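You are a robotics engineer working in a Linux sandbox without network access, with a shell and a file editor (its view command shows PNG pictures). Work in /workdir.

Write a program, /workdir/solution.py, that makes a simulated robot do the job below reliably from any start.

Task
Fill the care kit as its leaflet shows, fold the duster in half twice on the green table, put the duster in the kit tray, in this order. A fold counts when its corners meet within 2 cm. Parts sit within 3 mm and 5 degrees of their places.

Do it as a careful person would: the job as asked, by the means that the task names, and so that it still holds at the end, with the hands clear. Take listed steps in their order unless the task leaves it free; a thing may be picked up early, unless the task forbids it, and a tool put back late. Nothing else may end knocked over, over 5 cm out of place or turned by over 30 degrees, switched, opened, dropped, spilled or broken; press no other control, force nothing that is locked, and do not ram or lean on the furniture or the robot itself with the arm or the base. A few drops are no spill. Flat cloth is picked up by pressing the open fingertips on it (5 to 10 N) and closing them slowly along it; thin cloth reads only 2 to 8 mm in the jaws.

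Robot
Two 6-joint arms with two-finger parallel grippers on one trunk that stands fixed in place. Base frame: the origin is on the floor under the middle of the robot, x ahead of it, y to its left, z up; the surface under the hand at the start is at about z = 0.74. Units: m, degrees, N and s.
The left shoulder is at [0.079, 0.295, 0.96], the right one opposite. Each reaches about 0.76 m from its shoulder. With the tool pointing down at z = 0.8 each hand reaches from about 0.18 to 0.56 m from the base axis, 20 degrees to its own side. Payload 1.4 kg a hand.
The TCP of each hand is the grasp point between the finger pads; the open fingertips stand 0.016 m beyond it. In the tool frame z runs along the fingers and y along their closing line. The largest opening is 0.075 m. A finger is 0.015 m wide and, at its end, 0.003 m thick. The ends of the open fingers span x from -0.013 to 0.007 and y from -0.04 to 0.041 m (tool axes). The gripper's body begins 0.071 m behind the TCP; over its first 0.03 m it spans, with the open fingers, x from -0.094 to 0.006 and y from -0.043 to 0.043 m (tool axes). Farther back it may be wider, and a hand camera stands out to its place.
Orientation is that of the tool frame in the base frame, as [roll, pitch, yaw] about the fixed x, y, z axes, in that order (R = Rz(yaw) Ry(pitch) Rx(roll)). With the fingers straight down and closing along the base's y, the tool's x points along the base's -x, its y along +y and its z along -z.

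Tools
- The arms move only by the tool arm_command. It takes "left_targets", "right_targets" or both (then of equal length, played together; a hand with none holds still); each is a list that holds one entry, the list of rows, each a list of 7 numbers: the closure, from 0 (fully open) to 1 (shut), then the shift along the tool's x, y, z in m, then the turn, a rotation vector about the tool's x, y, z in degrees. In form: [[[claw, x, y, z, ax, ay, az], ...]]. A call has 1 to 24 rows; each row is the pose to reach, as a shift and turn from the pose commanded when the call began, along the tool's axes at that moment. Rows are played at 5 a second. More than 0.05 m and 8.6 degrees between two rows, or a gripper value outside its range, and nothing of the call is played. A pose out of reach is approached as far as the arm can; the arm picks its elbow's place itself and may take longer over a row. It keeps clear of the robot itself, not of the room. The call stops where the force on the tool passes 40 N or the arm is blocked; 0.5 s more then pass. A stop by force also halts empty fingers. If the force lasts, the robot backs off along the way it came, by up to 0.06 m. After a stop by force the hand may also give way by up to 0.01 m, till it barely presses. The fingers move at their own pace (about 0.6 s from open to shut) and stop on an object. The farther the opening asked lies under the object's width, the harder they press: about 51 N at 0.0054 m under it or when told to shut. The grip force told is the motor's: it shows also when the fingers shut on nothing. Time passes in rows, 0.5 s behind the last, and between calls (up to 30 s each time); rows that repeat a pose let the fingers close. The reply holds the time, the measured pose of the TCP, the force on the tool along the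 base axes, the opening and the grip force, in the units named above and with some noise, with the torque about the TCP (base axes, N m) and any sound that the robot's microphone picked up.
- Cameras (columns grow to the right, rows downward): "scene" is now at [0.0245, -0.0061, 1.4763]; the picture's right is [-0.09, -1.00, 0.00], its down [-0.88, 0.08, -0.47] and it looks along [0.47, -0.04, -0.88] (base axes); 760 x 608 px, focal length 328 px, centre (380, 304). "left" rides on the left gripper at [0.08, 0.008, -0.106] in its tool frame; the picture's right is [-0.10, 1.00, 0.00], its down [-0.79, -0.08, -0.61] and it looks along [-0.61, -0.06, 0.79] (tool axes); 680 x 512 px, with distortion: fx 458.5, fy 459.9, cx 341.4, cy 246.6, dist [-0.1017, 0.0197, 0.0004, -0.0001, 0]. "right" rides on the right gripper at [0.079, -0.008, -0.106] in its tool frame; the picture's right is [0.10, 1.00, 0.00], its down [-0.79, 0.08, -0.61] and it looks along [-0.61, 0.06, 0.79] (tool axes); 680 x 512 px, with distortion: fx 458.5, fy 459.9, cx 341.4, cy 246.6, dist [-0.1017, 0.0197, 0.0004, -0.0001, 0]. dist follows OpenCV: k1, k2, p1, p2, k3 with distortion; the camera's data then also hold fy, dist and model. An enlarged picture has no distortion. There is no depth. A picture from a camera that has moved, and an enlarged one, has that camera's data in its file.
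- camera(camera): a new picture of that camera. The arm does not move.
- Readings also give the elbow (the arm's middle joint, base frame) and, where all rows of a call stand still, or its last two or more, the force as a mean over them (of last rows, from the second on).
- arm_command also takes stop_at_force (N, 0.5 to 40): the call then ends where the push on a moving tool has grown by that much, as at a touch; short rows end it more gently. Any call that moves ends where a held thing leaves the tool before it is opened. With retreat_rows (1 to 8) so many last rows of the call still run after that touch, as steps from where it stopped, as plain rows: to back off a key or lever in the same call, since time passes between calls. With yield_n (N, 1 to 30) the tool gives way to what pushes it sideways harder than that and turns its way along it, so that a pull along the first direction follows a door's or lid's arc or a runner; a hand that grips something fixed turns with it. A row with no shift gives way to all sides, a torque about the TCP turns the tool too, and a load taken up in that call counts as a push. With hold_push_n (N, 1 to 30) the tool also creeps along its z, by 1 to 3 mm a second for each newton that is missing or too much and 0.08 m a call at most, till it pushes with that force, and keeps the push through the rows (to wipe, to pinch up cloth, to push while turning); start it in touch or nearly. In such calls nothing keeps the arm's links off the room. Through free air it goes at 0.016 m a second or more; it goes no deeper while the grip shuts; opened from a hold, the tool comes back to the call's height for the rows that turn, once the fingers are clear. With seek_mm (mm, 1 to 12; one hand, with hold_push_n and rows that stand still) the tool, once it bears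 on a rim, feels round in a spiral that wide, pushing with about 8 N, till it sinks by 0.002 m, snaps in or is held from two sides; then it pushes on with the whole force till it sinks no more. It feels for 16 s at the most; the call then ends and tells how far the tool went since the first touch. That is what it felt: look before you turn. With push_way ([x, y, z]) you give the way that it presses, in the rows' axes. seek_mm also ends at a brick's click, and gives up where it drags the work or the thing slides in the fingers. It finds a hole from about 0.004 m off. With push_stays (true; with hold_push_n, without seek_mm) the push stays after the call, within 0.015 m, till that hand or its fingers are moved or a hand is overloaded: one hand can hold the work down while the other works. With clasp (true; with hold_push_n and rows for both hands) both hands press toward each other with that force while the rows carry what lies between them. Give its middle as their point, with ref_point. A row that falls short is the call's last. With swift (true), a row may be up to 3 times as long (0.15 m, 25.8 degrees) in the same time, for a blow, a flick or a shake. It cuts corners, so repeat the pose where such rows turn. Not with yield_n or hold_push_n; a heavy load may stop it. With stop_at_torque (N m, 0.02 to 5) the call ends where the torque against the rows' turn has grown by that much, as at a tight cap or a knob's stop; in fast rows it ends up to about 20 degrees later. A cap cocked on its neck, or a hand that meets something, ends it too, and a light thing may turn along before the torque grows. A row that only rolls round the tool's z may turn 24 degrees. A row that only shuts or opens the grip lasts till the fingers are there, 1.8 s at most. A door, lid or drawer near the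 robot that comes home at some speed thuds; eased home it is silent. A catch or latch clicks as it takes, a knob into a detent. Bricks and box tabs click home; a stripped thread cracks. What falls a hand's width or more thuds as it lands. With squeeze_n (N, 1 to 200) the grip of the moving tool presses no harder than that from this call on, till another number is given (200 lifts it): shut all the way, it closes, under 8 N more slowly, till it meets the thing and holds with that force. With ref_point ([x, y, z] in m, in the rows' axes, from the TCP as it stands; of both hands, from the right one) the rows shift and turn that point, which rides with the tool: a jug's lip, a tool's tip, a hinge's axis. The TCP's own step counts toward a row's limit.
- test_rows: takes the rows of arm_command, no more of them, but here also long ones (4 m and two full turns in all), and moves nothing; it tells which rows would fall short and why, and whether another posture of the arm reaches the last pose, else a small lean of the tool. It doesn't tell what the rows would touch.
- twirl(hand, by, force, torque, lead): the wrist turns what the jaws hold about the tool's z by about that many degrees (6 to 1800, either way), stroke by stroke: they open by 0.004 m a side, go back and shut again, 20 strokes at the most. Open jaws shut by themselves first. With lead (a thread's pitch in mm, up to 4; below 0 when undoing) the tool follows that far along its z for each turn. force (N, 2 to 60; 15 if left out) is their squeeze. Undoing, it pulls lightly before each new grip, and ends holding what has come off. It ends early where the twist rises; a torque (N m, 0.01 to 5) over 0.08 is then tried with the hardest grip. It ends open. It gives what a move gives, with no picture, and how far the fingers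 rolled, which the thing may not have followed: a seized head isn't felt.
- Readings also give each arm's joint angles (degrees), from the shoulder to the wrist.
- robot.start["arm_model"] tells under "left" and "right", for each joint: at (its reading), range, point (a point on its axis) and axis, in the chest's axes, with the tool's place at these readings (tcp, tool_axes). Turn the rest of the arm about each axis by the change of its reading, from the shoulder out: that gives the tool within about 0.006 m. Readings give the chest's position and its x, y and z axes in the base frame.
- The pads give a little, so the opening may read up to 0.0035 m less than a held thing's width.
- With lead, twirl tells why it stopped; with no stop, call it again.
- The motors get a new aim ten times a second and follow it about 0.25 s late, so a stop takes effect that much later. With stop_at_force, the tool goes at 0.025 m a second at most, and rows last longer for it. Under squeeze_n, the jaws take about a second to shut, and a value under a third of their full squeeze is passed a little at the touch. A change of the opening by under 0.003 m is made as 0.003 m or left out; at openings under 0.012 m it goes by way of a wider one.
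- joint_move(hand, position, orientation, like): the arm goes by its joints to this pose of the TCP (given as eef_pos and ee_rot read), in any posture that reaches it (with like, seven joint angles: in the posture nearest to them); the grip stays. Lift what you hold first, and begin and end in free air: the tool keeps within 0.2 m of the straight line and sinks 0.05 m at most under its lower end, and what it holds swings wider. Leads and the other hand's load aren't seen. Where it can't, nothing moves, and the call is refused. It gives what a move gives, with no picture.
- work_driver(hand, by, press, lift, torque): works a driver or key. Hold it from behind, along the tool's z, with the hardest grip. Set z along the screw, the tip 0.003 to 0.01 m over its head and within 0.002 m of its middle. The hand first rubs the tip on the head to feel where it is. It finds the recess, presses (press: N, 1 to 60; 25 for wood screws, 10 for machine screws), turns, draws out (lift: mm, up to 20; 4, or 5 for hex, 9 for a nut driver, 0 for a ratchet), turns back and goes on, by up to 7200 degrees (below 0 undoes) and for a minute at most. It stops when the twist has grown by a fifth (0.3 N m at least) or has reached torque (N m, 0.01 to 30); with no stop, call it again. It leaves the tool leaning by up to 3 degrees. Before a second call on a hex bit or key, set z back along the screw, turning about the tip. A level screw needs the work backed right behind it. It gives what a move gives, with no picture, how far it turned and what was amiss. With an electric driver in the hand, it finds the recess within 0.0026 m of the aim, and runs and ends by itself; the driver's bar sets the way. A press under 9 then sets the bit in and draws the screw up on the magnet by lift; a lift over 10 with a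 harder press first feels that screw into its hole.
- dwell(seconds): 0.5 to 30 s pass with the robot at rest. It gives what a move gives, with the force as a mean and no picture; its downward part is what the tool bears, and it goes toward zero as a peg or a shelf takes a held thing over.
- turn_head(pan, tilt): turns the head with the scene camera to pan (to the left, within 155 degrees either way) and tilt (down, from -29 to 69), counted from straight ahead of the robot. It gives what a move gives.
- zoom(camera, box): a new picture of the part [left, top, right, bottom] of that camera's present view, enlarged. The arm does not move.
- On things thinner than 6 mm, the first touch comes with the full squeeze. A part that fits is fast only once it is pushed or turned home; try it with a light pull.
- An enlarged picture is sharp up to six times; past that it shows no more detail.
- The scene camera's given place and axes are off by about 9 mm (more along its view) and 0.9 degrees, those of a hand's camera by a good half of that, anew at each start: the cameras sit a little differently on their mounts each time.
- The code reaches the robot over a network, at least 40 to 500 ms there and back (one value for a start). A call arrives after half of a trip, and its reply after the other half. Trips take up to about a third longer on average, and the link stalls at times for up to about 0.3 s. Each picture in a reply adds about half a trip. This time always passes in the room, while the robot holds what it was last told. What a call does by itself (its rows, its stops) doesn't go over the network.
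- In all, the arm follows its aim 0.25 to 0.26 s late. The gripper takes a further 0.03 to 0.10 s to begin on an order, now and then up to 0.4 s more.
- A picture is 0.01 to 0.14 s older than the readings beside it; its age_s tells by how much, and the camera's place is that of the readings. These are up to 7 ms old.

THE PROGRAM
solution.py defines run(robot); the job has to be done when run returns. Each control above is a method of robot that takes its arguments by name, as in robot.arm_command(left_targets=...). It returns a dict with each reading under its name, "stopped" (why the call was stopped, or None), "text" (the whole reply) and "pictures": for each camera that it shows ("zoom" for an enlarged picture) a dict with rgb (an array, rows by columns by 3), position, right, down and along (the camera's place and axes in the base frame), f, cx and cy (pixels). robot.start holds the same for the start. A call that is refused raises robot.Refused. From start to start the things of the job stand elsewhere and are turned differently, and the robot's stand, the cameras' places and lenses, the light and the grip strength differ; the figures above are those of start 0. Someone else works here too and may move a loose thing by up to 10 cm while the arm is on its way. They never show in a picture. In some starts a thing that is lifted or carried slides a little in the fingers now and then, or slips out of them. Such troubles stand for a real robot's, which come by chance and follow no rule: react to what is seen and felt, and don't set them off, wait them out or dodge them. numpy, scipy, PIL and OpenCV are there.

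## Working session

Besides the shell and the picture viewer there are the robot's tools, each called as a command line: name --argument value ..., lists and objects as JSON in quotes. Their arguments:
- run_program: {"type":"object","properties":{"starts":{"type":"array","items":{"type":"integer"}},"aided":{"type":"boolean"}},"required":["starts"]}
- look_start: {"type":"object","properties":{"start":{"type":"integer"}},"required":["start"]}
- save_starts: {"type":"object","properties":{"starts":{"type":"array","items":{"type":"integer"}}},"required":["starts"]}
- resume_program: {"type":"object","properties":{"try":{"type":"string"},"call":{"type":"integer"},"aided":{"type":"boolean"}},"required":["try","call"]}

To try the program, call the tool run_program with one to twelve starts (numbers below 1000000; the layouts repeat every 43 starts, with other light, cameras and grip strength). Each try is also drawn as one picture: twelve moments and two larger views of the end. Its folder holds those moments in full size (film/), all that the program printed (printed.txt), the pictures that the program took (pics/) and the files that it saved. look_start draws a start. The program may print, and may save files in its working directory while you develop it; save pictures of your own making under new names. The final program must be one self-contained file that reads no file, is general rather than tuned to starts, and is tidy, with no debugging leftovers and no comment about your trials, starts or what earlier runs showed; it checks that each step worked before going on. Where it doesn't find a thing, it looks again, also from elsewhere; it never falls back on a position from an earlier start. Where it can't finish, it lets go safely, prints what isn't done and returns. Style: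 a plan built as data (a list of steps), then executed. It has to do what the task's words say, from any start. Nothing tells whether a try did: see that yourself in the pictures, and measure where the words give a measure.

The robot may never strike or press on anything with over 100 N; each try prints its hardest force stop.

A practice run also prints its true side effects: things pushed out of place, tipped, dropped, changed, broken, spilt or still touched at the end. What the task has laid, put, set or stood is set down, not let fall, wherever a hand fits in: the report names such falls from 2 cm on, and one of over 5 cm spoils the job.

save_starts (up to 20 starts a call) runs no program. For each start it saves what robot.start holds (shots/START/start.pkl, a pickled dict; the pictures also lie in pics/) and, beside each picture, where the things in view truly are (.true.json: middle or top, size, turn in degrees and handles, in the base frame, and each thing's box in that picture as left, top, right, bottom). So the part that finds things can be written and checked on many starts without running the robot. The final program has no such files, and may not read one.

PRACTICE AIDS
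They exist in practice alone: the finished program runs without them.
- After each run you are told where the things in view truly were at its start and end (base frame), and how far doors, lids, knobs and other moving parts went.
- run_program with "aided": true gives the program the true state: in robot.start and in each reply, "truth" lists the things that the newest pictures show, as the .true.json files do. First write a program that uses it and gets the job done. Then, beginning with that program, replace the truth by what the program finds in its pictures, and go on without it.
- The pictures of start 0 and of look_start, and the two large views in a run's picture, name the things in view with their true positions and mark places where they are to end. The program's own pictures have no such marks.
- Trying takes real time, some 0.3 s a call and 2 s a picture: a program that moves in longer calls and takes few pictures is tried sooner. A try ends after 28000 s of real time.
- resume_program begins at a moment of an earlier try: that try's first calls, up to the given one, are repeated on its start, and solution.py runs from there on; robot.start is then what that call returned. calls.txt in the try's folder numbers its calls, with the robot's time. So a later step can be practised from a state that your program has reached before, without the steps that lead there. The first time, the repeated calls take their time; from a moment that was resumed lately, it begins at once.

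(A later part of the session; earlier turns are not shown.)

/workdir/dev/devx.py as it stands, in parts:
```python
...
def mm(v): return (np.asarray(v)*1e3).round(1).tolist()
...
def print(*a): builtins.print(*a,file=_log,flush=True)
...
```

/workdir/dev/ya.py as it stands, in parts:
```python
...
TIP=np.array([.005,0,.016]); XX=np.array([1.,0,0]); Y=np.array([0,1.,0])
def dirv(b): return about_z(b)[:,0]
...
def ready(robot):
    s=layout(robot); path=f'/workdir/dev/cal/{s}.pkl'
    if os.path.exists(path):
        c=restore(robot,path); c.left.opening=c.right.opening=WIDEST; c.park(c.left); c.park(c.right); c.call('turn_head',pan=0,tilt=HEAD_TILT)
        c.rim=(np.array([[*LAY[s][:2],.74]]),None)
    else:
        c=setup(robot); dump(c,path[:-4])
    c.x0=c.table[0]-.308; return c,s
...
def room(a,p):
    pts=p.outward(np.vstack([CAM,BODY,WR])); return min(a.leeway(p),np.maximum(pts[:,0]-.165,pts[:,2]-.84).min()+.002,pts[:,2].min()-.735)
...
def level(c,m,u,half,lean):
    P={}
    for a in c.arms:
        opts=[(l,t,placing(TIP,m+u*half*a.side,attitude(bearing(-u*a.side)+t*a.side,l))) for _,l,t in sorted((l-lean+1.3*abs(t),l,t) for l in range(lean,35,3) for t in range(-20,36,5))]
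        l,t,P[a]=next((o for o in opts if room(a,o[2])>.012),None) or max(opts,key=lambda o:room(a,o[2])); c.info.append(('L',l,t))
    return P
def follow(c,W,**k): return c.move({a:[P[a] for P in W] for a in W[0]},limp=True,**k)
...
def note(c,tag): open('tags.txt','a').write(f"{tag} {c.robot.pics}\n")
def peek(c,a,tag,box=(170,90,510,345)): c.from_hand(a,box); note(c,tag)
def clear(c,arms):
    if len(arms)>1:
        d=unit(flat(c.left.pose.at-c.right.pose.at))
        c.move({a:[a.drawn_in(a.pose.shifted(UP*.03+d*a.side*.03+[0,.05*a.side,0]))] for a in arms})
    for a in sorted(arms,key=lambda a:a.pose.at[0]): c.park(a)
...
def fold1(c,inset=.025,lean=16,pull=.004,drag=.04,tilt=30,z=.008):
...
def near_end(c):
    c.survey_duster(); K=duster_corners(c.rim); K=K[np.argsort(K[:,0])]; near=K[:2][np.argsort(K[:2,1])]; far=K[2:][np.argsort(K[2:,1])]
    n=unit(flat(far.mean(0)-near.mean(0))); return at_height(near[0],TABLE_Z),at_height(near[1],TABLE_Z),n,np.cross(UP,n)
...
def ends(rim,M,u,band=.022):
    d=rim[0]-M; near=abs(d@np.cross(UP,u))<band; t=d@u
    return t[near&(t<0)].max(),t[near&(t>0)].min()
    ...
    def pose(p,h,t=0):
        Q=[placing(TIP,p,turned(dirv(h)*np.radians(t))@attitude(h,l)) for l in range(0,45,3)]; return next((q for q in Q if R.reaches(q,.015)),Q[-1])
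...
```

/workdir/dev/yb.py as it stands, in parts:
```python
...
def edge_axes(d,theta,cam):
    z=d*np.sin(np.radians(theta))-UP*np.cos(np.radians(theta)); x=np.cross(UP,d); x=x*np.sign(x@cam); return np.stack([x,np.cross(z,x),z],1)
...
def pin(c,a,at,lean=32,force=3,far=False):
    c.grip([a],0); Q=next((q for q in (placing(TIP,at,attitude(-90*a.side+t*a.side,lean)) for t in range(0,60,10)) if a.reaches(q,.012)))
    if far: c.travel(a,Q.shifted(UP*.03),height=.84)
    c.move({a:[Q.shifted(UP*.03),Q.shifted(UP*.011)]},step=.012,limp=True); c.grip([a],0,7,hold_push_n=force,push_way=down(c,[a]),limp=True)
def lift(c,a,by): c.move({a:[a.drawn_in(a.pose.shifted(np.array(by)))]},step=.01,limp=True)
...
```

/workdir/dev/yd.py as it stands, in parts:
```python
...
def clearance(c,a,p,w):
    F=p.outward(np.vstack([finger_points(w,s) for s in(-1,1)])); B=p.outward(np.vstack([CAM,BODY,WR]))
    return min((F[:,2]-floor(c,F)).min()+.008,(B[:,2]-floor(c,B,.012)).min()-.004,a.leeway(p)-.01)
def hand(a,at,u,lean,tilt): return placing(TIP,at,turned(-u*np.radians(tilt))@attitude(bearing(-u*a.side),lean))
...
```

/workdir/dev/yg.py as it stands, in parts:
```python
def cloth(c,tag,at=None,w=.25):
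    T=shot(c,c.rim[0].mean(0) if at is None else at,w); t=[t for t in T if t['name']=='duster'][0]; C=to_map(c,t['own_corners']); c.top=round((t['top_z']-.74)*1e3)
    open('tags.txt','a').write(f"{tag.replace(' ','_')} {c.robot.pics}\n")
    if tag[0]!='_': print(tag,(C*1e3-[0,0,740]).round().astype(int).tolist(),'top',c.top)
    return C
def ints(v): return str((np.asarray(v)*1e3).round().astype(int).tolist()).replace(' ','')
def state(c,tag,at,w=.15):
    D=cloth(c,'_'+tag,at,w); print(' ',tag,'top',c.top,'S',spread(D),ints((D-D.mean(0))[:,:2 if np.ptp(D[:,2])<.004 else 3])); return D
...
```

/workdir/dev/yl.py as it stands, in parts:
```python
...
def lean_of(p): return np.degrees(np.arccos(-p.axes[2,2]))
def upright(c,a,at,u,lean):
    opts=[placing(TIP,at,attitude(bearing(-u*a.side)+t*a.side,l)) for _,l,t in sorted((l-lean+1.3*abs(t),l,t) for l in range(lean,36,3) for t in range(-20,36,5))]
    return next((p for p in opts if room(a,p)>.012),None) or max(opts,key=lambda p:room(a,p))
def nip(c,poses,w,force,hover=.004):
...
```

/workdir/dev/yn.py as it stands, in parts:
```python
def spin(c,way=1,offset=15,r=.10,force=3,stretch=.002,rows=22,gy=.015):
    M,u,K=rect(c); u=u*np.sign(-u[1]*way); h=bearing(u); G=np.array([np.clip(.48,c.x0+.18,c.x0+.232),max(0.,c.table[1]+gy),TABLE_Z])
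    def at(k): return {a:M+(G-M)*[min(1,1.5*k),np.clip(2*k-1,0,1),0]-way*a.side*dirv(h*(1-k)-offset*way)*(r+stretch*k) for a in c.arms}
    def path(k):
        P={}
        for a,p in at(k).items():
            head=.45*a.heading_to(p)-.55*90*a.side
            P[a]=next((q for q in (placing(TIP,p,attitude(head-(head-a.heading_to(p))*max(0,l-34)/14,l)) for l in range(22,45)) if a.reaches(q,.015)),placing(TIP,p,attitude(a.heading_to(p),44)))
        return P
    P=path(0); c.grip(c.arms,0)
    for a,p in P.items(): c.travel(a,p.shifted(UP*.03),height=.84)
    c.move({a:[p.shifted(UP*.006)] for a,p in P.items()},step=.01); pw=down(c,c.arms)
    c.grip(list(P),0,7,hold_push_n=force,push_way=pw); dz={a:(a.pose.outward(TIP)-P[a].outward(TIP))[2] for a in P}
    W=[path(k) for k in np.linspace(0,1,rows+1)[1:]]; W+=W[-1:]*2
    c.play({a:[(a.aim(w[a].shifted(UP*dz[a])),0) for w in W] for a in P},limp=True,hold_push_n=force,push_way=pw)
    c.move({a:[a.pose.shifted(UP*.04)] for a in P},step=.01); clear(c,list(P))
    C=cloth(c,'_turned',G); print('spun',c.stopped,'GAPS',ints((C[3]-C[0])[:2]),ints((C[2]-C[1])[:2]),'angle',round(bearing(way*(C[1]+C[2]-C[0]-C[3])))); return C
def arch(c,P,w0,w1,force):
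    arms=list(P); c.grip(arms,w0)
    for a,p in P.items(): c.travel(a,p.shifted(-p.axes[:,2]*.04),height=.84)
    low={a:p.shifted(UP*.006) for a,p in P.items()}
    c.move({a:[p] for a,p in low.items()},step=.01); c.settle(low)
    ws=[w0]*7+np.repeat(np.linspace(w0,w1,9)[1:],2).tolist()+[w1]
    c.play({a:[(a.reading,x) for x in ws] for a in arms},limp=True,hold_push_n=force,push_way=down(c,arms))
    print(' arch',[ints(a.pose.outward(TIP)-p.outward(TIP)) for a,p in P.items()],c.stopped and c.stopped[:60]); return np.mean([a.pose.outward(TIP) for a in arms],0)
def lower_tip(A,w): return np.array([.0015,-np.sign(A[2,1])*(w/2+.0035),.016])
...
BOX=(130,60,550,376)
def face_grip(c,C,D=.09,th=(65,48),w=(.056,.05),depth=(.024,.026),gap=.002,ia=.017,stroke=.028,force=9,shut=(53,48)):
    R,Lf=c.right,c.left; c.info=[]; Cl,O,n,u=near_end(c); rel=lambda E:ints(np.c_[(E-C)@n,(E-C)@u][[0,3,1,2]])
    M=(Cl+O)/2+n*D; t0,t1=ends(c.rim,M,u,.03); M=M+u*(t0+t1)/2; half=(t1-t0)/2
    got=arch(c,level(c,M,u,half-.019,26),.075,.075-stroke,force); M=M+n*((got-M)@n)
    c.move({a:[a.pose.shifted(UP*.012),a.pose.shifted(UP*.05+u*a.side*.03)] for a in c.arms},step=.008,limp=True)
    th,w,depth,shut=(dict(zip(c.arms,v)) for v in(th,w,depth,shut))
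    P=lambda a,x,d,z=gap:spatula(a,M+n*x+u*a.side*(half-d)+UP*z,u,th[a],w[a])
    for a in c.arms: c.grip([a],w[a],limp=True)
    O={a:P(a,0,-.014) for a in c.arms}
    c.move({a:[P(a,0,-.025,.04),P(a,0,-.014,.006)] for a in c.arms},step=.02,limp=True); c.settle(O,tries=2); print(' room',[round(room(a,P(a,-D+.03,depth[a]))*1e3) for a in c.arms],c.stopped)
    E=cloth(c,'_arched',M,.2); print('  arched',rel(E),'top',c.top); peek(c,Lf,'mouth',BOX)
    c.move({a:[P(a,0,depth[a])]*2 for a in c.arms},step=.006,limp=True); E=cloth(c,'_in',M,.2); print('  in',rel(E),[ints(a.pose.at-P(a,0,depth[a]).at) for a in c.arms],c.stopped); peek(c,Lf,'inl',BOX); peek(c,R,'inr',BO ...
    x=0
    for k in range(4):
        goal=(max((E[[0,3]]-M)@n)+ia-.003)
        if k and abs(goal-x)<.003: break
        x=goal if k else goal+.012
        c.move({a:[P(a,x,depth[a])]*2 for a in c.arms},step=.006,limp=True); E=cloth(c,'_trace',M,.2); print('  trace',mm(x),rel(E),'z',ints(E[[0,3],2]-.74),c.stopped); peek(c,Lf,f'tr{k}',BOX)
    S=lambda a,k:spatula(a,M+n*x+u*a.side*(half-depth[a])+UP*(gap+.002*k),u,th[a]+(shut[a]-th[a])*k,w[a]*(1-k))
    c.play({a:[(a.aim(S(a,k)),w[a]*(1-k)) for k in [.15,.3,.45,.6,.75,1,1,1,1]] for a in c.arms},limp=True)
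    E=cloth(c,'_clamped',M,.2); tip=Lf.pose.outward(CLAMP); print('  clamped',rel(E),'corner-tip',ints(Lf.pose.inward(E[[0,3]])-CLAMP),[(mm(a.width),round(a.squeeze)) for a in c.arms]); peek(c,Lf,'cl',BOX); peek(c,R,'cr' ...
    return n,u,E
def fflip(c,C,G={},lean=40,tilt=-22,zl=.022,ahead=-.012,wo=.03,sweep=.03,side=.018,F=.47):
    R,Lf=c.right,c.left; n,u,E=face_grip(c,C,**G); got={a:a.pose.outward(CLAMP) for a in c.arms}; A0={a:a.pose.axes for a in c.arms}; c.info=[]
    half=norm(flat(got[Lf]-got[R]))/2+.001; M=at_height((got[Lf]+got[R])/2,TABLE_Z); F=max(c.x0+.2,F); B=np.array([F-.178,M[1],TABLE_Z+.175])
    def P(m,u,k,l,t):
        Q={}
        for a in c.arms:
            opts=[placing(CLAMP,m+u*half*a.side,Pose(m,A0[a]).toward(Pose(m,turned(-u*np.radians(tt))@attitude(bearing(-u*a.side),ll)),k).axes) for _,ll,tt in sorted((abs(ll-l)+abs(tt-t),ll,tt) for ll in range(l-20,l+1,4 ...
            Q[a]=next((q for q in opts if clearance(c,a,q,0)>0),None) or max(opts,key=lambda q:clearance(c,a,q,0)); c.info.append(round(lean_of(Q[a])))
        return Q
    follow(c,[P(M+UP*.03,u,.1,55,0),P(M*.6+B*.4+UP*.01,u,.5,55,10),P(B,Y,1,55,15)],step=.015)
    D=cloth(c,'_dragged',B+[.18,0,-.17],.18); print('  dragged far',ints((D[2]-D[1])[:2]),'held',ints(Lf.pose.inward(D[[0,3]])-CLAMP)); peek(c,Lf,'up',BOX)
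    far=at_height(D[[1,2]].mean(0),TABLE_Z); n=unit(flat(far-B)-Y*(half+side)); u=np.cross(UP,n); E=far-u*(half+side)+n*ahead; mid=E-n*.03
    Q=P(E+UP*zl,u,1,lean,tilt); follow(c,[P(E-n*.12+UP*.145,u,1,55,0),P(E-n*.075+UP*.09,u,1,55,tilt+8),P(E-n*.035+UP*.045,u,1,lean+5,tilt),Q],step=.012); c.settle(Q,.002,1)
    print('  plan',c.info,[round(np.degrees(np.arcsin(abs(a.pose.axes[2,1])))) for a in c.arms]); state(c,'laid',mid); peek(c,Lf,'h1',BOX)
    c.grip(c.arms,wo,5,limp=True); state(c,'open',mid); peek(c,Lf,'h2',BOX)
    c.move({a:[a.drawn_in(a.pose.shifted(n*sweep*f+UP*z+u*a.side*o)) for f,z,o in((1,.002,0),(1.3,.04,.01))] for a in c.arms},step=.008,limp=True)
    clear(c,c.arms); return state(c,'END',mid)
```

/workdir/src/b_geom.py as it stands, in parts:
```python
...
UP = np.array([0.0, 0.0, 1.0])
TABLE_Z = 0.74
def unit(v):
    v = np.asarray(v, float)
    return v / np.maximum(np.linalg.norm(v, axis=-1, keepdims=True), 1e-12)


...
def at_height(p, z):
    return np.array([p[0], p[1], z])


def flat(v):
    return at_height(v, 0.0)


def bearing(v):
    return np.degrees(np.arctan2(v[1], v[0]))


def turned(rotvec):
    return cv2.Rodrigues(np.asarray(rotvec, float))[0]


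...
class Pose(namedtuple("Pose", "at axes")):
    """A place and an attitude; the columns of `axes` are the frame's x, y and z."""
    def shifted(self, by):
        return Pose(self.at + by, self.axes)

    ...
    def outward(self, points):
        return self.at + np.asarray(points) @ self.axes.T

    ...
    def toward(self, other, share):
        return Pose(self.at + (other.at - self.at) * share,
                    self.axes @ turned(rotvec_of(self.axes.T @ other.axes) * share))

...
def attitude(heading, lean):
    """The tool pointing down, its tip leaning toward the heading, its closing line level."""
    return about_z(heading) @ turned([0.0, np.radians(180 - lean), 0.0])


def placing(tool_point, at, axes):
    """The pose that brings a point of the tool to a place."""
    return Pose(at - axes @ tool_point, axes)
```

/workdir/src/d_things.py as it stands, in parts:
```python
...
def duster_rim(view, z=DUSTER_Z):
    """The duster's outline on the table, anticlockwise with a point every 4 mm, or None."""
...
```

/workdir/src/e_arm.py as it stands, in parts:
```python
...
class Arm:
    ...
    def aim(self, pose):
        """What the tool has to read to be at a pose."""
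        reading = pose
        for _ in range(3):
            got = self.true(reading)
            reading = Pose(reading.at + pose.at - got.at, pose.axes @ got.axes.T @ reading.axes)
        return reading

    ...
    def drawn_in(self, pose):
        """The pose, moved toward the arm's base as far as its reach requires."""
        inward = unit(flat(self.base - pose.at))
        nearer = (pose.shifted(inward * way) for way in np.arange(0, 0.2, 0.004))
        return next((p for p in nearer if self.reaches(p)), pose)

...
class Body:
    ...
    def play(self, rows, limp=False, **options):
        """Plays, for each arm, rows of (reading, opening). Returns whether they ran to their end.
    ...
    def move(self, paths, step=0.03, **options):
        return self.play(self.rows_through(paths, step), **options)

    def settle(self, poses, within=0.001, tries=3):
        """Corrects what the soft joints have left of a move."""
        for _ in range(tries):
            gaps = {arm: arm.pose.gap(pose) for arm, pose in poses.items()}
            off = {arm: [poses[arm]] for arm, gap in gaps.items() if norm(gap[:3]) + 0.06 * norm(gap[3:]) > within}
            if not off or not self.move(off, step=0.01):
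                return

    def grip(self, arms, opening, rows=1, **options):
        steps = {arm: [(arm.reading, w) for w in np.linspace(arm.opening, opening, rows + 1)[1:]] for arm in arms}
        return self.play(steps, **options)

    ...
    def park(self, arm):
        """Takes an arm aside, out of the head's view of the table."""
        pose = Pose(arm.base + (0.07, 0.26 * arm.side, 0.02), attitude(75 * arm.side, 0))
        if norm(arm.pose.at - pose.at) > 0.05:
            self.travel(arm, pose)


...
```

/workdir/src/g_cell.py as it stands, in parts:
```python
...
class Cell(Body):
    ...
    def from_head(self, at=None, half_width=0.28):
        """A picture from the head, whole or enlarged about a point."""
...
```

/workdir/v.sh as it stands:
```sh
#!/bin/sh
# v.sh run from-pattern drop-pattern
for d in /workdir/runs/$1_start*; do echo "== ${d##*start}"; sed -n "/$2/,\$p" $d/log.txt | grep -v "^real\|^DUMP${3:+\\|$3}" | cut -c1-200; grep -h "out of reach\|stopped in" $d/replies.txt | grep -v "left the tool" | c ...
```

View /workdir/pics/m.png

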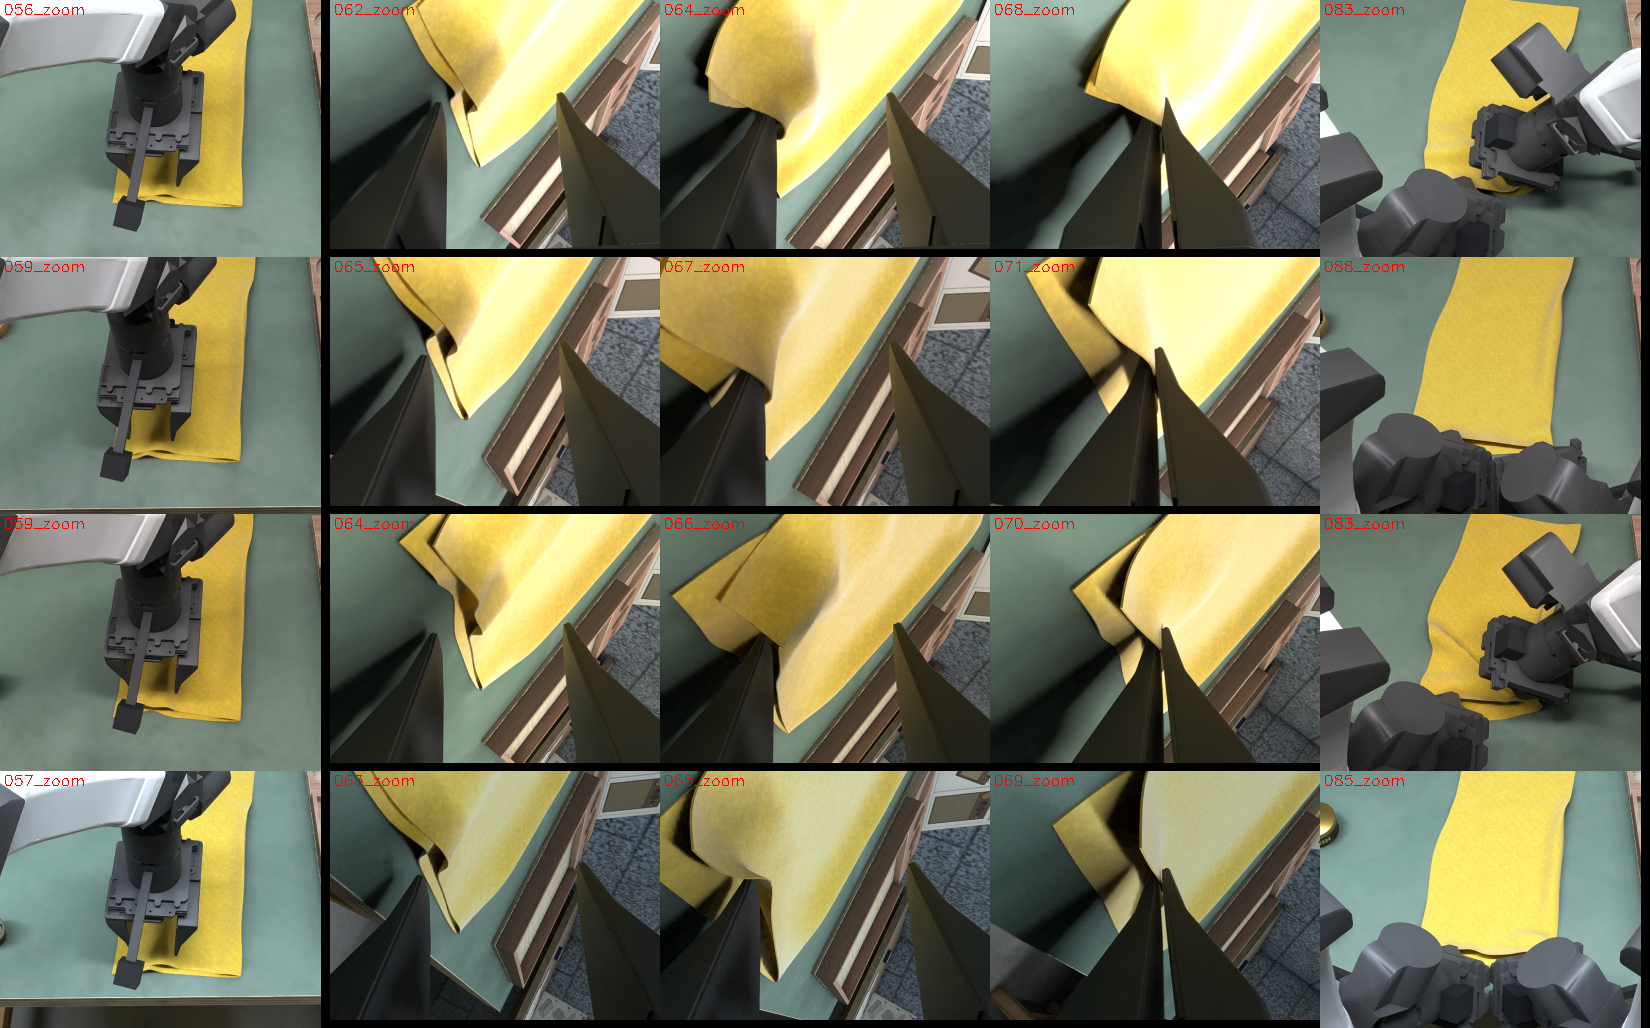

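```bash
cd /workdir; for r in 048 049; do ./v.sh $r "VAR" "shut\|plan" | cut -c1-170; done; ./v.sh 031 "VAR\|turned" | cut -c1-170 | head -70
```

```text
== 0
VAR {}
 gath [31,0,0,27] half 56.0
  hang [[-3,75,-9],[-2,46,-301],[11,60,-296],[-2,75,-1]]
  half free [[-19,-17,1],[-10,-8,1]]
  placed top 29 S 42.1 [[16,-5,0],[-22,2,-5],[-11,9,-5],[17,-6,8]]
  open top 26 S 24.1 [[10,-4,-1],[-13,3,-3],[-2,9,-3],[4,-8,8]]
  END top 23 S 26.0 [[11,-4,-1],[-14,3,-3],[-3,9,-3],[6,-8,7]]
== 10
VAR {'tilt': -25}
 gath [17,-13,-18,12] half 67.3
  hang [[-1,65,-4],[-15,54,-294],[3,62,-293],[-1,65,-2]]
  half free [[-19,-48,1],[-9,-37,1]]
  placed top 26 S 37.8 [[13,-11,3],[-19,7,-4],[-8,16,-4],[13,-11,5]]
  open top 22 S 32.2 [[-1,-11,-1],[-5,9,-2],[7,17,-2],[0,-14,3]]
  END top 22 S 32.2 [[-1,-11,-1],[-5,9,-2],[7,17,-2],[0,-14,3]]
== 14
VAR {'tilt': -12, 'zl': 0.016, 'drag': 0.015}
 gath [33,-5,-5,29] half 58.6
  hang [[0,73,-8],[-2,37,-299],[16,42,-298],[0,71,-4]]
  half free [[-7,-40,1],[7,-30,1]]
  placed top 37 S 44.8 [[16,-3,7],[-23,-1,-9],[-9,7,-9],[17,-4,11]]
  open top 30 S 26.4 [[-7,-10,-3],[-6,4,-3],[9,10,-3],[4,-4,8]]
  END top 31 S 27.0 [[-8,-10,-2],[-6,4,-2],[9,10,-2],[4,-4,8]]
== 28
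VAR {'P': {'a0': 0.003, 'w': 0.056, 'force': 15, 'st': 0}}
 gath [37,-14,-16,31] half 56.2
  hang [[-9,79,-5],[1,15,-266],[2,13,-261],[-9,79,-1]]
  half free [[16,-52,1],[31,-37,1]]
  placed top 32 S 54.1 [[22,-4,2],[-31,-2,-5],[-14,10,-5],[22,-4,6]]
  open top 29 S 30.5 [[11,-8,1],[-18,1,-2],[-3,11,-2],[10,-3,3]]
  END top 30 S 30.5 [[11,-8,1],[-18,1,-2],[-3,11,-2],[10,-3,3]]
== 29
VAR {'P': {'a0': 0.003, 'w': 0.056, 'force': 15, 'st': 0}, 'tilt': -25, 'drag': 0.05}
 gath [31,-12,-14,28] half 57.6
  hang [[-29,-60,-132],[-10,-82,-282],[10,9,-274],[-5,75,-3]]
  half free [[-25,-169,1],[9,-58,1]]
  placed top 40 S 141.5 [[54,-8,-4],[-62,-68,-4],[-12,64,-4],[20,12,14]]
  open top 41 S 134.6 [[58,-13,-6],[-61,-58,-7],[-3,64,-6],[6,7,18]]
  END top 44 S 135.1 [[59,-13,-3],[-60,-57,-4],[-2,64,-3],[2,6,10]]
== 8
VAR {'P': {'a0': 0.002, 'w': 0.047, 'force': 16, 'st': 0}, 'tilt': -12, 'wo': 0.055}
 gath [31,-9,-14,23] half 54.8
  hang [[-37,-23,-136],[31,-91,-295],[6,34,-290],[-8,59,4]]
  half free [[21,-175,29],[-18,-66,1]]
  placed top 40 S 139.9 [[68,-10,-9],[-34,-38,13],[-48,69,-14],[14,-21,11]]
  open top 39 S 133.2 [[68,-8,-10],[-24,-43,16],[-42,68,-12],[-2,-16,4]]
  END top 40 S 133.1 [[69,-8,-9],[-23,-44,18],[-41,67,-10],[-5,-16,-1]]
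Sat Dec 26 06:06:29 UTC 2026
== 0
VAR {'raise_': 0, 'P': {'st': 0.0005}}
 gath [35,-2,-3,28] half 52.0 over 16.1 true [13,6] lost 0 skew -7.7
  hang [[-57,-73,-65],[-11,-130,-302],[1,-16,-289],[5,6,14]]
  half free [[-40,-151],[-12,-13]] seen-true [29,139] [1,0] closed [-7,-193] ang 1.8
  placed top 31 S 189.2 [[61,35,-4],[-61,-109,-5],[-27,43,-5],[27,31,15]]
   tilt -25 corner-tip [[41,9,-9],[7,5,10]] free moved [-36,-76]
  END top 33 S 190.0 [[67,35,-1],[-55,-111,-2],[-18,40,-2],[6,37,6]]
== 10
VAR {'raise_': 0.008, 'P': {'st': 0.0012, 'sr': 0.001}}
 gath [26,-5,-5,23] half 53.8 over 17.4 true [15,12] lost 0 skew -7.1
  hang [[-1,17,2],[4,17,-291],[10,23,-290],[0,14,4]]
  half free [[-20,-20],[21,-3]] seen-true [2,0] [-39,-17] closed [25,-141] ang 10.2
  placed top 40 S 52.0 [[13,-4,4],[-35,-4,-6],[7,14,-6],[15,-7,8]]
   tilt -25 corner-tip [[-1,16,0],[1,13,4]] free moved [3,11]
  END top 39 S 45.3 [[2,-8,-3],[-22,-2,-4],[19,15,-4],[2,-6,10]]
== 14
VAR {'raise_': 0.016, 'zl': 0.016, 'P': {'st': 0.002, 'sr': 0.002}}
 gath [24,-13,-16,21] half 57.3 over 14.9 true [10,5] lost 0 skew -10.5
  hang [[0,14,-1],[-10,-10,-293],[5,-7,-292],[0,9,2]]
  half free [[-1,-39],[10,-32]] seen-true [3,0] [4,1] closed [21,-152] ang 3.6
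  placed top 32 S 44.7 [[16,-2,6],[-22,1,-8],[-11,7,-8],[18,-6,11]]
   tilt -25 corner-tip [[0,12,-1],[2,8,4]] free moved [-2,4]
  END top 24 S 18.1 [[1,-3,-1],[-8,2,-3],[3,8,-3],[4,-7,7]]
== 28
VAR {'raise_': 0.008, 'zl': 0.016, 'tilt': -35, 'drag': 0.06, 'P': {'st': 0.0012}}
 gath [1,0,0,2] half 56.9 over 18.3 true [15,10] lost 4824 skew -17.0
xf=max(.30,c.x0+.04); y=M[1]; up=unit(Y*2*half+UP*raise_)
                  ~~~~~~~~~^^^^^^^^^
  File "solution.py", line 1171, in end_pinch
    D=cloth(c,'_pinched',M+n*.1,.22); print(' gath',ints((D-C)@n),'half',mm(half),'over',mm(over),'true',ints((D[[0,3]]-got[Lf])@u),'lost',lost,'skew',mm((got[Lf]-got[R])
                                                                                                                                                                          
AssertionError

stopped in row 10 (left hand): the force on the tool passed its limit at 40 N (the readings are from after the stop); the commande
== 29
VAR {'raise_': 0.008, 'drag': 0.06, 'P': {'st': 0.0005, 'w': 0.038}}
 gath [15,-13,-26,11] half 59.5 over 13.4 true [10,5] lost 0 skew -11.7
  hang [[2,9,13],[-11,12,-284],[-8,20,-291],[1,3,20]]
  half free [[-20,-1],[-18,0]] seen-true [2,0] [0,-1] closed [-2,-158] ang -1.1
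  placed top 38 S 58.4 [[23,-1,9],[-25,3,-12],[-23,4,-13],[26,-6,15]]
   tilt -25 corner-tip [[8,9,13],[11,4,19]] free moved [-10,-2]
  END top 36 S 22.2 [[11,-2,2],[-10,2,-4],[-8,3,-5],[8,-4,6]]
== 8
VAR {'raise_': 0.016, 'drag': 0.05, 'P': {'st': 0.0012, 'w': 0.044, 'a0': -0.006}}
 gath [1,0,0,2] half 55.8 over 18.6 true [15,11] lost 5850 skew -13.3
xf=max(.30,c.x0+.04); y=M[1]; up=unit(Y*2*half+UP*raise_)
                  ~~~~~~~~~^^^^^^^^^
  File "solution.py", line 1171, in end_pinch
    D=cloth(c,'_pinched',M+n*.1,.22); print(' gath',ints((D-C)@n),'half',mm(half),'over',mm(over),'true',ints((D[[0,3]]-got[Lf])@u),'lost',lost,'skew',mm((got[Lf]-got[R])
                                                                                                                                                                          
AssertionError

stopped in row 10 (left hand): the force on the tool passed its limit at 40 N (the readings are from after the stop); the commande
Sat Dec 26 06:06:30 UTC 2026
== 0
turned [[568, -2, 1], [247, -28, 1], [242, -28, 2], [562, -6, 1]] top 0.758 open 0.52
GAPS [5.9, 4.1] [5.0, 0.1] angle 4 len 321.7
VAR {'mode': 'F', 'tau': 15}
turned [[568, -2, 1], [247, -28, 1], [242, -28, 2], [562, -6, 1]] top 0.758 open 0.52
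 corner err [[1.1, -2.3], [7.0, 1.8]]
 pressed [[0.3, 0.1, -1.9]] ridge [[1.3, 2.9, -2.7]] [0.0515]
arched [[570, 1, 1], [261, -35, 1], [255, -35, 2], [567, -2, 1]] top 0.757 open 0.52
 gath [-2.2, -5.2]
 in [-1.2, -1.6, 1.7] None
 slid [1.1, 2.1, -0.3]
 scooped 0.002 [-0.7, -0.8, -3.2]
 in [2.0, 13.4, 1.7] stopped in row 5 (left hand): the force on the tool passed its limit at 40 N (the readings are from after the stop); the commanded pose is now the me
 scooped 0.0018 [-2.3, -1.5, -2.5]
scooped [[580, 17, 11], [270, -39, 1], [264, -39, 2], [577, 18, 24]] top 0.771 open 0.49
 half 51.9 flap [[34.6, -7.8, -6.3], [31.5, -6.9, 6.7]]
 plan [32, 39, 13, 22, 63, 49, 13, 14, 18, 25, 31, 21, 18]
f2 up [[544, 10, 354], [517, 0, 36], [508, -8, 31], [533, 6, 350]] top 1.094 open 0.09
 w 0.002 0.002
f2 half [[383, 7, 134], [476, 0, 1], [466, -19, 1], [372, 4, 138]] top 0.878 open 0.31
f2 near [[517, 10, 58], [479, 0, 1], [466, -19, 1], [508, 8, 65]] top 0.805 open 0.29
 miss [-72.0, -18.0, 0.0]
f2 laid [[509, -9, 12], [479, 0, 1], [466, -19, 1], [506, -12, 23]] top 0.771 open 0.29
 laid SPREAD 46.0 [[19.0, 1.1], [-11.2, 9.6], [-23.9, -8.7], [16.0, -2.0]]
fold2 [[508, -13, 1], [479, 1, 1], [466, -19, 1], [497, -19, 1]] top 0.767 open 0.3
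SPREAD 42.3 [[20.5, -0.4], [-8.7, 13.1], [-21.4, -6.1], [9.6, -6.6]]
stopped in row 5 (left hand): the force on the tool passed its limit at 40 N (the readings are from after the stop); the commanded
== 20
turned [[622, -29, 1], [302, -49, 1], [296, -50, 2], [613, -32, 1]] top 0.757 open 0.52
GAPS [9.0, 4.0] [6.0, 1.0] angle 3 len 320.8
VAR {'mode': 'N', 'stroke': 0.016, 'pull': 0.014}
turned [[622, -29, 1], [302, -49, 1], [296, -50, 2], [613, -32, 1]] top 0.757 open 0.52
 corner err [[-4.1, 0.3], [1.9, 1.2]]
 pressed [[-0.3, 0.6, -1.1]] ridge [[0.4, 2.0, -0.9]] [0.0582]
arched [[615, -34, 1], [297, -46, 1], [292, -46, 2], [608, -36, 2]] top 0.757 open 0.52
 gath [-4.8, -3.7]
 in [-1.1, 1.4, 0.7] None
 slid [-0.8, 0.3, -1.1]
 scooped 0.0019 [1.5, -0.4, -0.8]
 in [-1.2, -1.6, 2.0] None
 scooped 0.0 [0.9, 0.6, -1.3]
scooped [[599, -43, 1], [278, -46, 1], [286, -41, 15], [584, -48, 1]] top 0.769 open 0.51
 half 52.8 flap [[-45.1, -29.4, -18.8], [-37.1, -24.4, -4.8]]
 plan [32, 28, 16, 17, 14, 12, 15, 14, 17, 18, 15, 14, 18]
f2 up [[493, -37, 1], [299, 24, 29], [294, -46, 334], [275, -57, 67]] top 1.075 open 0.16
 w 0.0019 0.0
f2 half [[493, -37, 1], [313, 29, 1], [475, -56, 97], [340, -69, 19]] top 0.855 open 0.25
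f2 near [[493, -37, 1], [313, 30, 1], [373, -63, 29], [346, -94, 25]] top 0.795 open 0.22
 miss [107.7, -51.4, 0.0]
f2 laid [[493, -37, 1], [310, 29, 1], [394, -95, 5], [357, -112, 18]] top 0.778 open 0.23
 laid SPREAD 194.2 [[104.1, 16.8], [-78.7, 82.6], [5.8, -40.8], [-31.2, -58.6]]
fold2 [[493, -37, 1], [310, 29, 1], [395, -96, 2], [356, -116, 11]] top 0.779 open 0.24
SPREAD 194.2 [[104.1, 18.1], [-78.6, 83.8], [6.8, -40.5], [-32.3, -61.4]]
== 26
turned [[629, -66, 1], [310, -90, 1], [296, -80, 2], [615, -69, 2]] top 0.757 open 0.52
GAPS [14.0, 3.2] [14.1, -10.8] angle 3 len 319.7
VAR {'mode': 'D', 'tau': 35}
turned [[629, -66, 1], [310, -90, 1], [296, -80, 2], [615, -69, 2]] top 0.757 open 0.52
 corner err [[-9.5, 14.3], [4.6, 3.5]]
 pressed [[-0.8, -0.6, -1.2]] ridge [[0.6, 1.8, -1.2]] [0.0518]
arched [[621, -71, 1], [300, -86, 1], [289, -74, 2], [606, -73, 2]] top 0.757 open 0.53
 gath [-9.8, -6.7]
 in [0.9, 1.8, 2.0] None
 slid [-0.8, -1.1, -3.0]
 scooped 0.0 [0.3, 0.1, 1.2]
 in [-0.5, -0.7, 1.9] None
 scooped 0.0 [0.8, 0.7, -0.4]
scooped [[621, -71, 1], [298, -84, 1], [287, -68, 1], [603, -75, 1]] top 0.757 open 0.52
 half 46.4 flap [[-32.2, -38.6, -20.8], [-43.4, -22.7, -20.8]]
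 plan [13, 52, 95, 141, 115, 123, 148, 54, 58, 58, 49, 27, 18]
```

View /workdir/runs/055_start29/film.png

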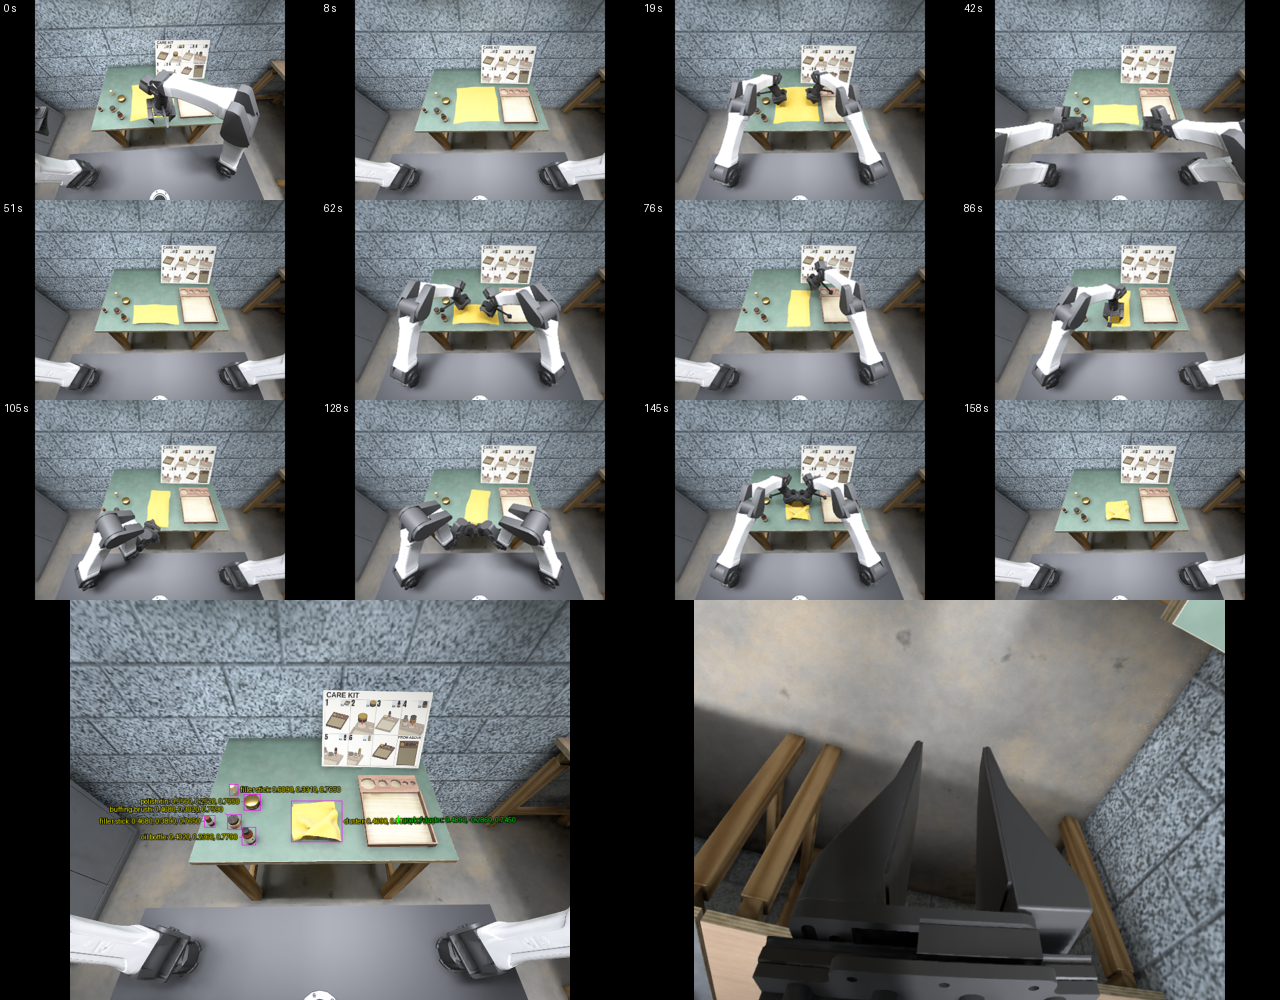

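View /workdir/start0/pics/000_scene.png

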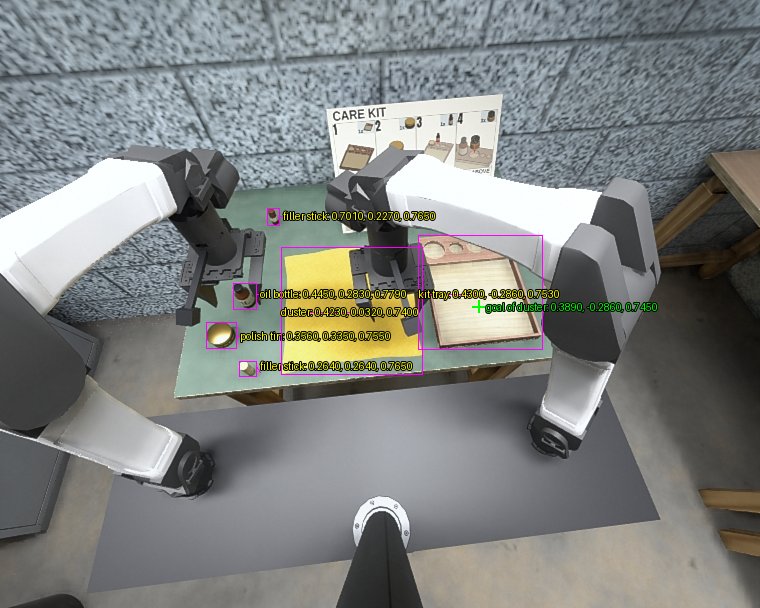

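```bash
cd /workdir
cat > dev/yp.py <<'EOF'
def blade(a,at,heading,theta,w,cam=-XX):
    A=edge_axes(dirv(heading),theta,cam); return placing(lower_tip(A,w),at,A)
def over(a,u,lean,tilt):
    """Facing attitude with the camera up."""
    return turned(-u*np.radians(tilt))@attitude(bearing(-u*a.side),lean)@np.diag([-1.,-1,1])
def side_grip(c,C,D=.075,th=60,w=.05,depth=.025,gap=.002,ia=.02,stroke=.03,force=9,shut=53,h0=15,h1=25,more=.004,both=False):
    R,Lf=c.right,c.left; c.info=[]; Cl,O,n,u=near_end(c); rel=lambda E:ints(np.c_[(E-C)@n,(E-C)@u][[0,3,1,2]])
    M=(Cl+O)/2+n*D; t0,t1=ends(c.rim,M,u,.03); M=M+u*(t0+t1)/2; half=(t1-t0)/2; L=level(c,M,u,half-.021,26 if both else 16)
    got=arch(c,L if both else {Lf:L[Lf]},.075,.075-stroke,force); M=M+n*((got-M)@n); E0=M+u*half
    c.move({a:[a.pose.shifted(UP*.012),a.pose.shifted(UP*.05+u*a.side*.03)] for a in(c.arms if both else [Lf])},step=.008,limp=True)
    P=lambda x,d,z=gap,h=h0,t=th,w=w:blade(Lf,E0+n*x-u*d+UP*z,bearing(-u)+h,t,w); c.grip([Lf],w,limp=True)
    c.move({Lf:[P(0,-.025,.04),P(0,-.014,.006)]},step=.02,limp=True); c.settle({Lf:P(0,-.014)},tries=2)
    pin(c,R,E0+n*.085-u*.06,30,far=True); print(' room',round(room(Lf,P(-D+.01,depth,h=h1))*1e3),c.stopped)
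    E=cloth(c,'_arched',M,.2); print('  arched',rel(E),'top',c.top); peek(c,Lf,'mouth',BOX)
    c.move({Lf:[P(0,depth)]*2},step=.006,limp=True); E=cloth(c,'_in',M,.2); print('  in',rel(E),ints(Lf.pose.at-P(0,depth).at),c.stopped); peek(c,Lf,'inl',BOX)
    x=0
    for k in range(4):
        goal=(max((E[[0,3]]-M)@n)+ia)
        if k and goal>x-.003: break
        x=goal
        c.move({Lf:[P(x,depth+more,h=h1)]*2},step=.005,limp=True); E=cloth(c,'_trace',M,.2); print('  trace',mm(x+D),rel(E),'z',ints(E[[0,3],2]-.74),c.stopped); peek(c,Lf,f'tr{k}',BOX)
    c.play({Lf:[(Lf.aim(P(x,depth+more,gap+.002*k,h1,th+(shut-th)*k,w*(1-k))),w*(1-k)) for k in [.15,.3,.45,.6,.75,1,1,1,1]]},limp=True)
    lift(c,R,UP*.04); c.park(R)
    E=cloth(c,'_clamped',M,.2); tip=Lf.pose.outward(TIP); print('  clamped',rel(E),'corner-tip',ints(np.c_[(E-tip)@n,(E-tip)@u,(E-tip)@UP][[0,3]]),mm(Lf.width),round(Lf.squeeze)); peek(c,Lf,'cl',BOX)
    return n,u,E
def gflip(c,C,G={},lean=36,rlean=28,tilt=-25,zl=.022,back=.014,wo=.03,sweep=.03,F=.47,rd=.024,pull=.001):
    R,Lf=c.right,c.left; n,u,D=side_grip(c,C,**G); c.info=[]; rel=lambda E:ints(np.c_[(E-C)@n,(E-C)@u][[0,3,1,2]]); E=at_height(Lf.pose.outward(TIP),TABLE_Z)
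    rim=duster_rim(c.from_head(E+n*.08-u*.03,.2))[0]; note(c,'rim'); K=rim[(rim@(-n-u)).argmax()]; K[2]=TABLE_Z; print('  closed corner from left tip',mm((K-E)@n),mm((K-E)@u))
    nip(c,{R:upright(c,R,K+n*rd+u*.02,u,rlean)},.037,6); D=cloth(c,'_both',E+n*.1,.2); print('  both',rel(D))
    got={a:a.pose.outward(TIP) for a in c.arms}; A0={a:a.pose.axes for a in c.arms}; half=(got[Lf]-got[R])@u/2+pull; M=at_height((got[Lf]+got[R])/2,TABLE_Z)
    side=((D[[0,3]]-got[Lf])@u).mean(); print('  half',mm(half),'skew',mm((got[Lf]-got[R])@n)); F=max(c.x0+.2,F); B=np.array([F-.178,M[1],TABLE_Z+.17])
    def P(m,u,k,l,t):
        Q={}
        for a in c.arms:
            if a is Lf: opts=[Pose(m,A0[a]).toward(Pose(m,over(a,u,ll,tt)),k).axes for _,ll,tt in sorted((abs(ll-l)+abs(tt-t),ll,tt) for ll in range(l-20,l+1,4) for tt in range(t-20,t+41,4))]
            else: opts=[hand(a,m,u,rlean,tt).axes for tt in sorted(range(t-20,t+41,3),key=lambda tt:abs(tt-t))]
            opts=[placing(TIP,m+u*half*a.side-UP*(a is R)*.008*(m[2]<.78)*k,A) for A in opts]
            Q[a]=next((q for q in opts if clearance(c,a,q,0)>0),None) or max(opts,key=lambda q:clearance(c,a,q,0))
        c.info.append((round(lean_of(Q[Lf])),*(round(np.degrees(np.arctan2(q.axes[0,2],-q.axes[2,2]))) for q in Q.values()))); return Q
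    follow(c,[P(M+UP*.03,u,.1,55,5),P(M*.6+B*.4+UP*.01,u,.55,55,10),P(B,Y,1,55,10)],step=.015)
    D=cloth(c,'_dragged',B+[.18,0,-.17],.18); print('  dragged far',ints((D[2]-D[1])[:2]),'at',mm(D[1,0]),'held',ints(D[[0,3]]-Lf.pose.outward(TIP))); peek(c,Lf,'up',BOX)
    far=at_height(D[[1,2]].mean(0),TABLE_Z); n=unit(flat(far-B)-Y*(half+side)); u=np.cross(UP,n); E=far-u*(half+side)-n*back; mid=E-n*.03
    Q=P(E+UP*zl,u,1,lean,tilt); follow(c,[P(E-n*.12+UP*.14,u,1,55,0),P(E-n*.075+UP*.085,u,1,50,tilt+8),P(E-n*.035+UP*.042,u,1,lean+4,tilt),Q],step=.012); c.settle(Q,.002,1)
    print('  plan',c.info); state(c,'laid',mid); peek(c,Lf,'h1',BOX)
    if sweep:
        c.grip([R],.045,6,limp=True); c.move({R:[R.drawn_in(R.pose.shifted(n*sweep*f+UP*z)) for f,z in((1,.002),(1.3,.04))]},step=.008,limp=True); state(c,'swept',mid); arms=[Lf]
    else: arms=c.arms
    c.grip(arms,wo,5,limp=True); state(c,'open',mid); peek(c,Lf,'h2',BOX)
    c.move({a:[a.drawn_in(a.pose.shifted(n*x+UP*z)) for x,z in((.025,.002),(.035,.04))] for a in arms},step=.008,limp=True)
    clear(c,c.arms); return state(c,'END',mid)
EOF
sed -i 's/np.clip(.48,c.x0+.18,c.x0+.232)/np.clip(.47,c.x0+.2,c.x0+.232)/' dev/yn.py
cat > dev/y1.py <<'EOF'
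def experiment(robot):
    c,s=ready(robot); fold1(c); C=spin(c,1)
    P={0:dict(G=dict(h0=0,h1=0)),8:dict(G=dict(h0=0,h1=10,both=True,th=55,w=.045),sweep=0),10:dict(G=dict(h0=15,h1=25)),14:dict(G=dict(h0=20,h1=35,th=65,w=.056),sweep=0),28:dict(G=dict(h0=10,h1=10,D=.09,th=68,w=.065,depth=.03)),29:dict(G=dict(h0=10,h1=30,both=True,D=.065))}[s]; print('VAR',P)
    gflip(c,C,**P)
EOF
./mk.sh dev/ya.py dev/yb.py dev/yd.py dev/yg.py dev/yk.py dev/yl.py dev/yn.py dev/yp.py dev/y1.py
```

```text
(no output)
```

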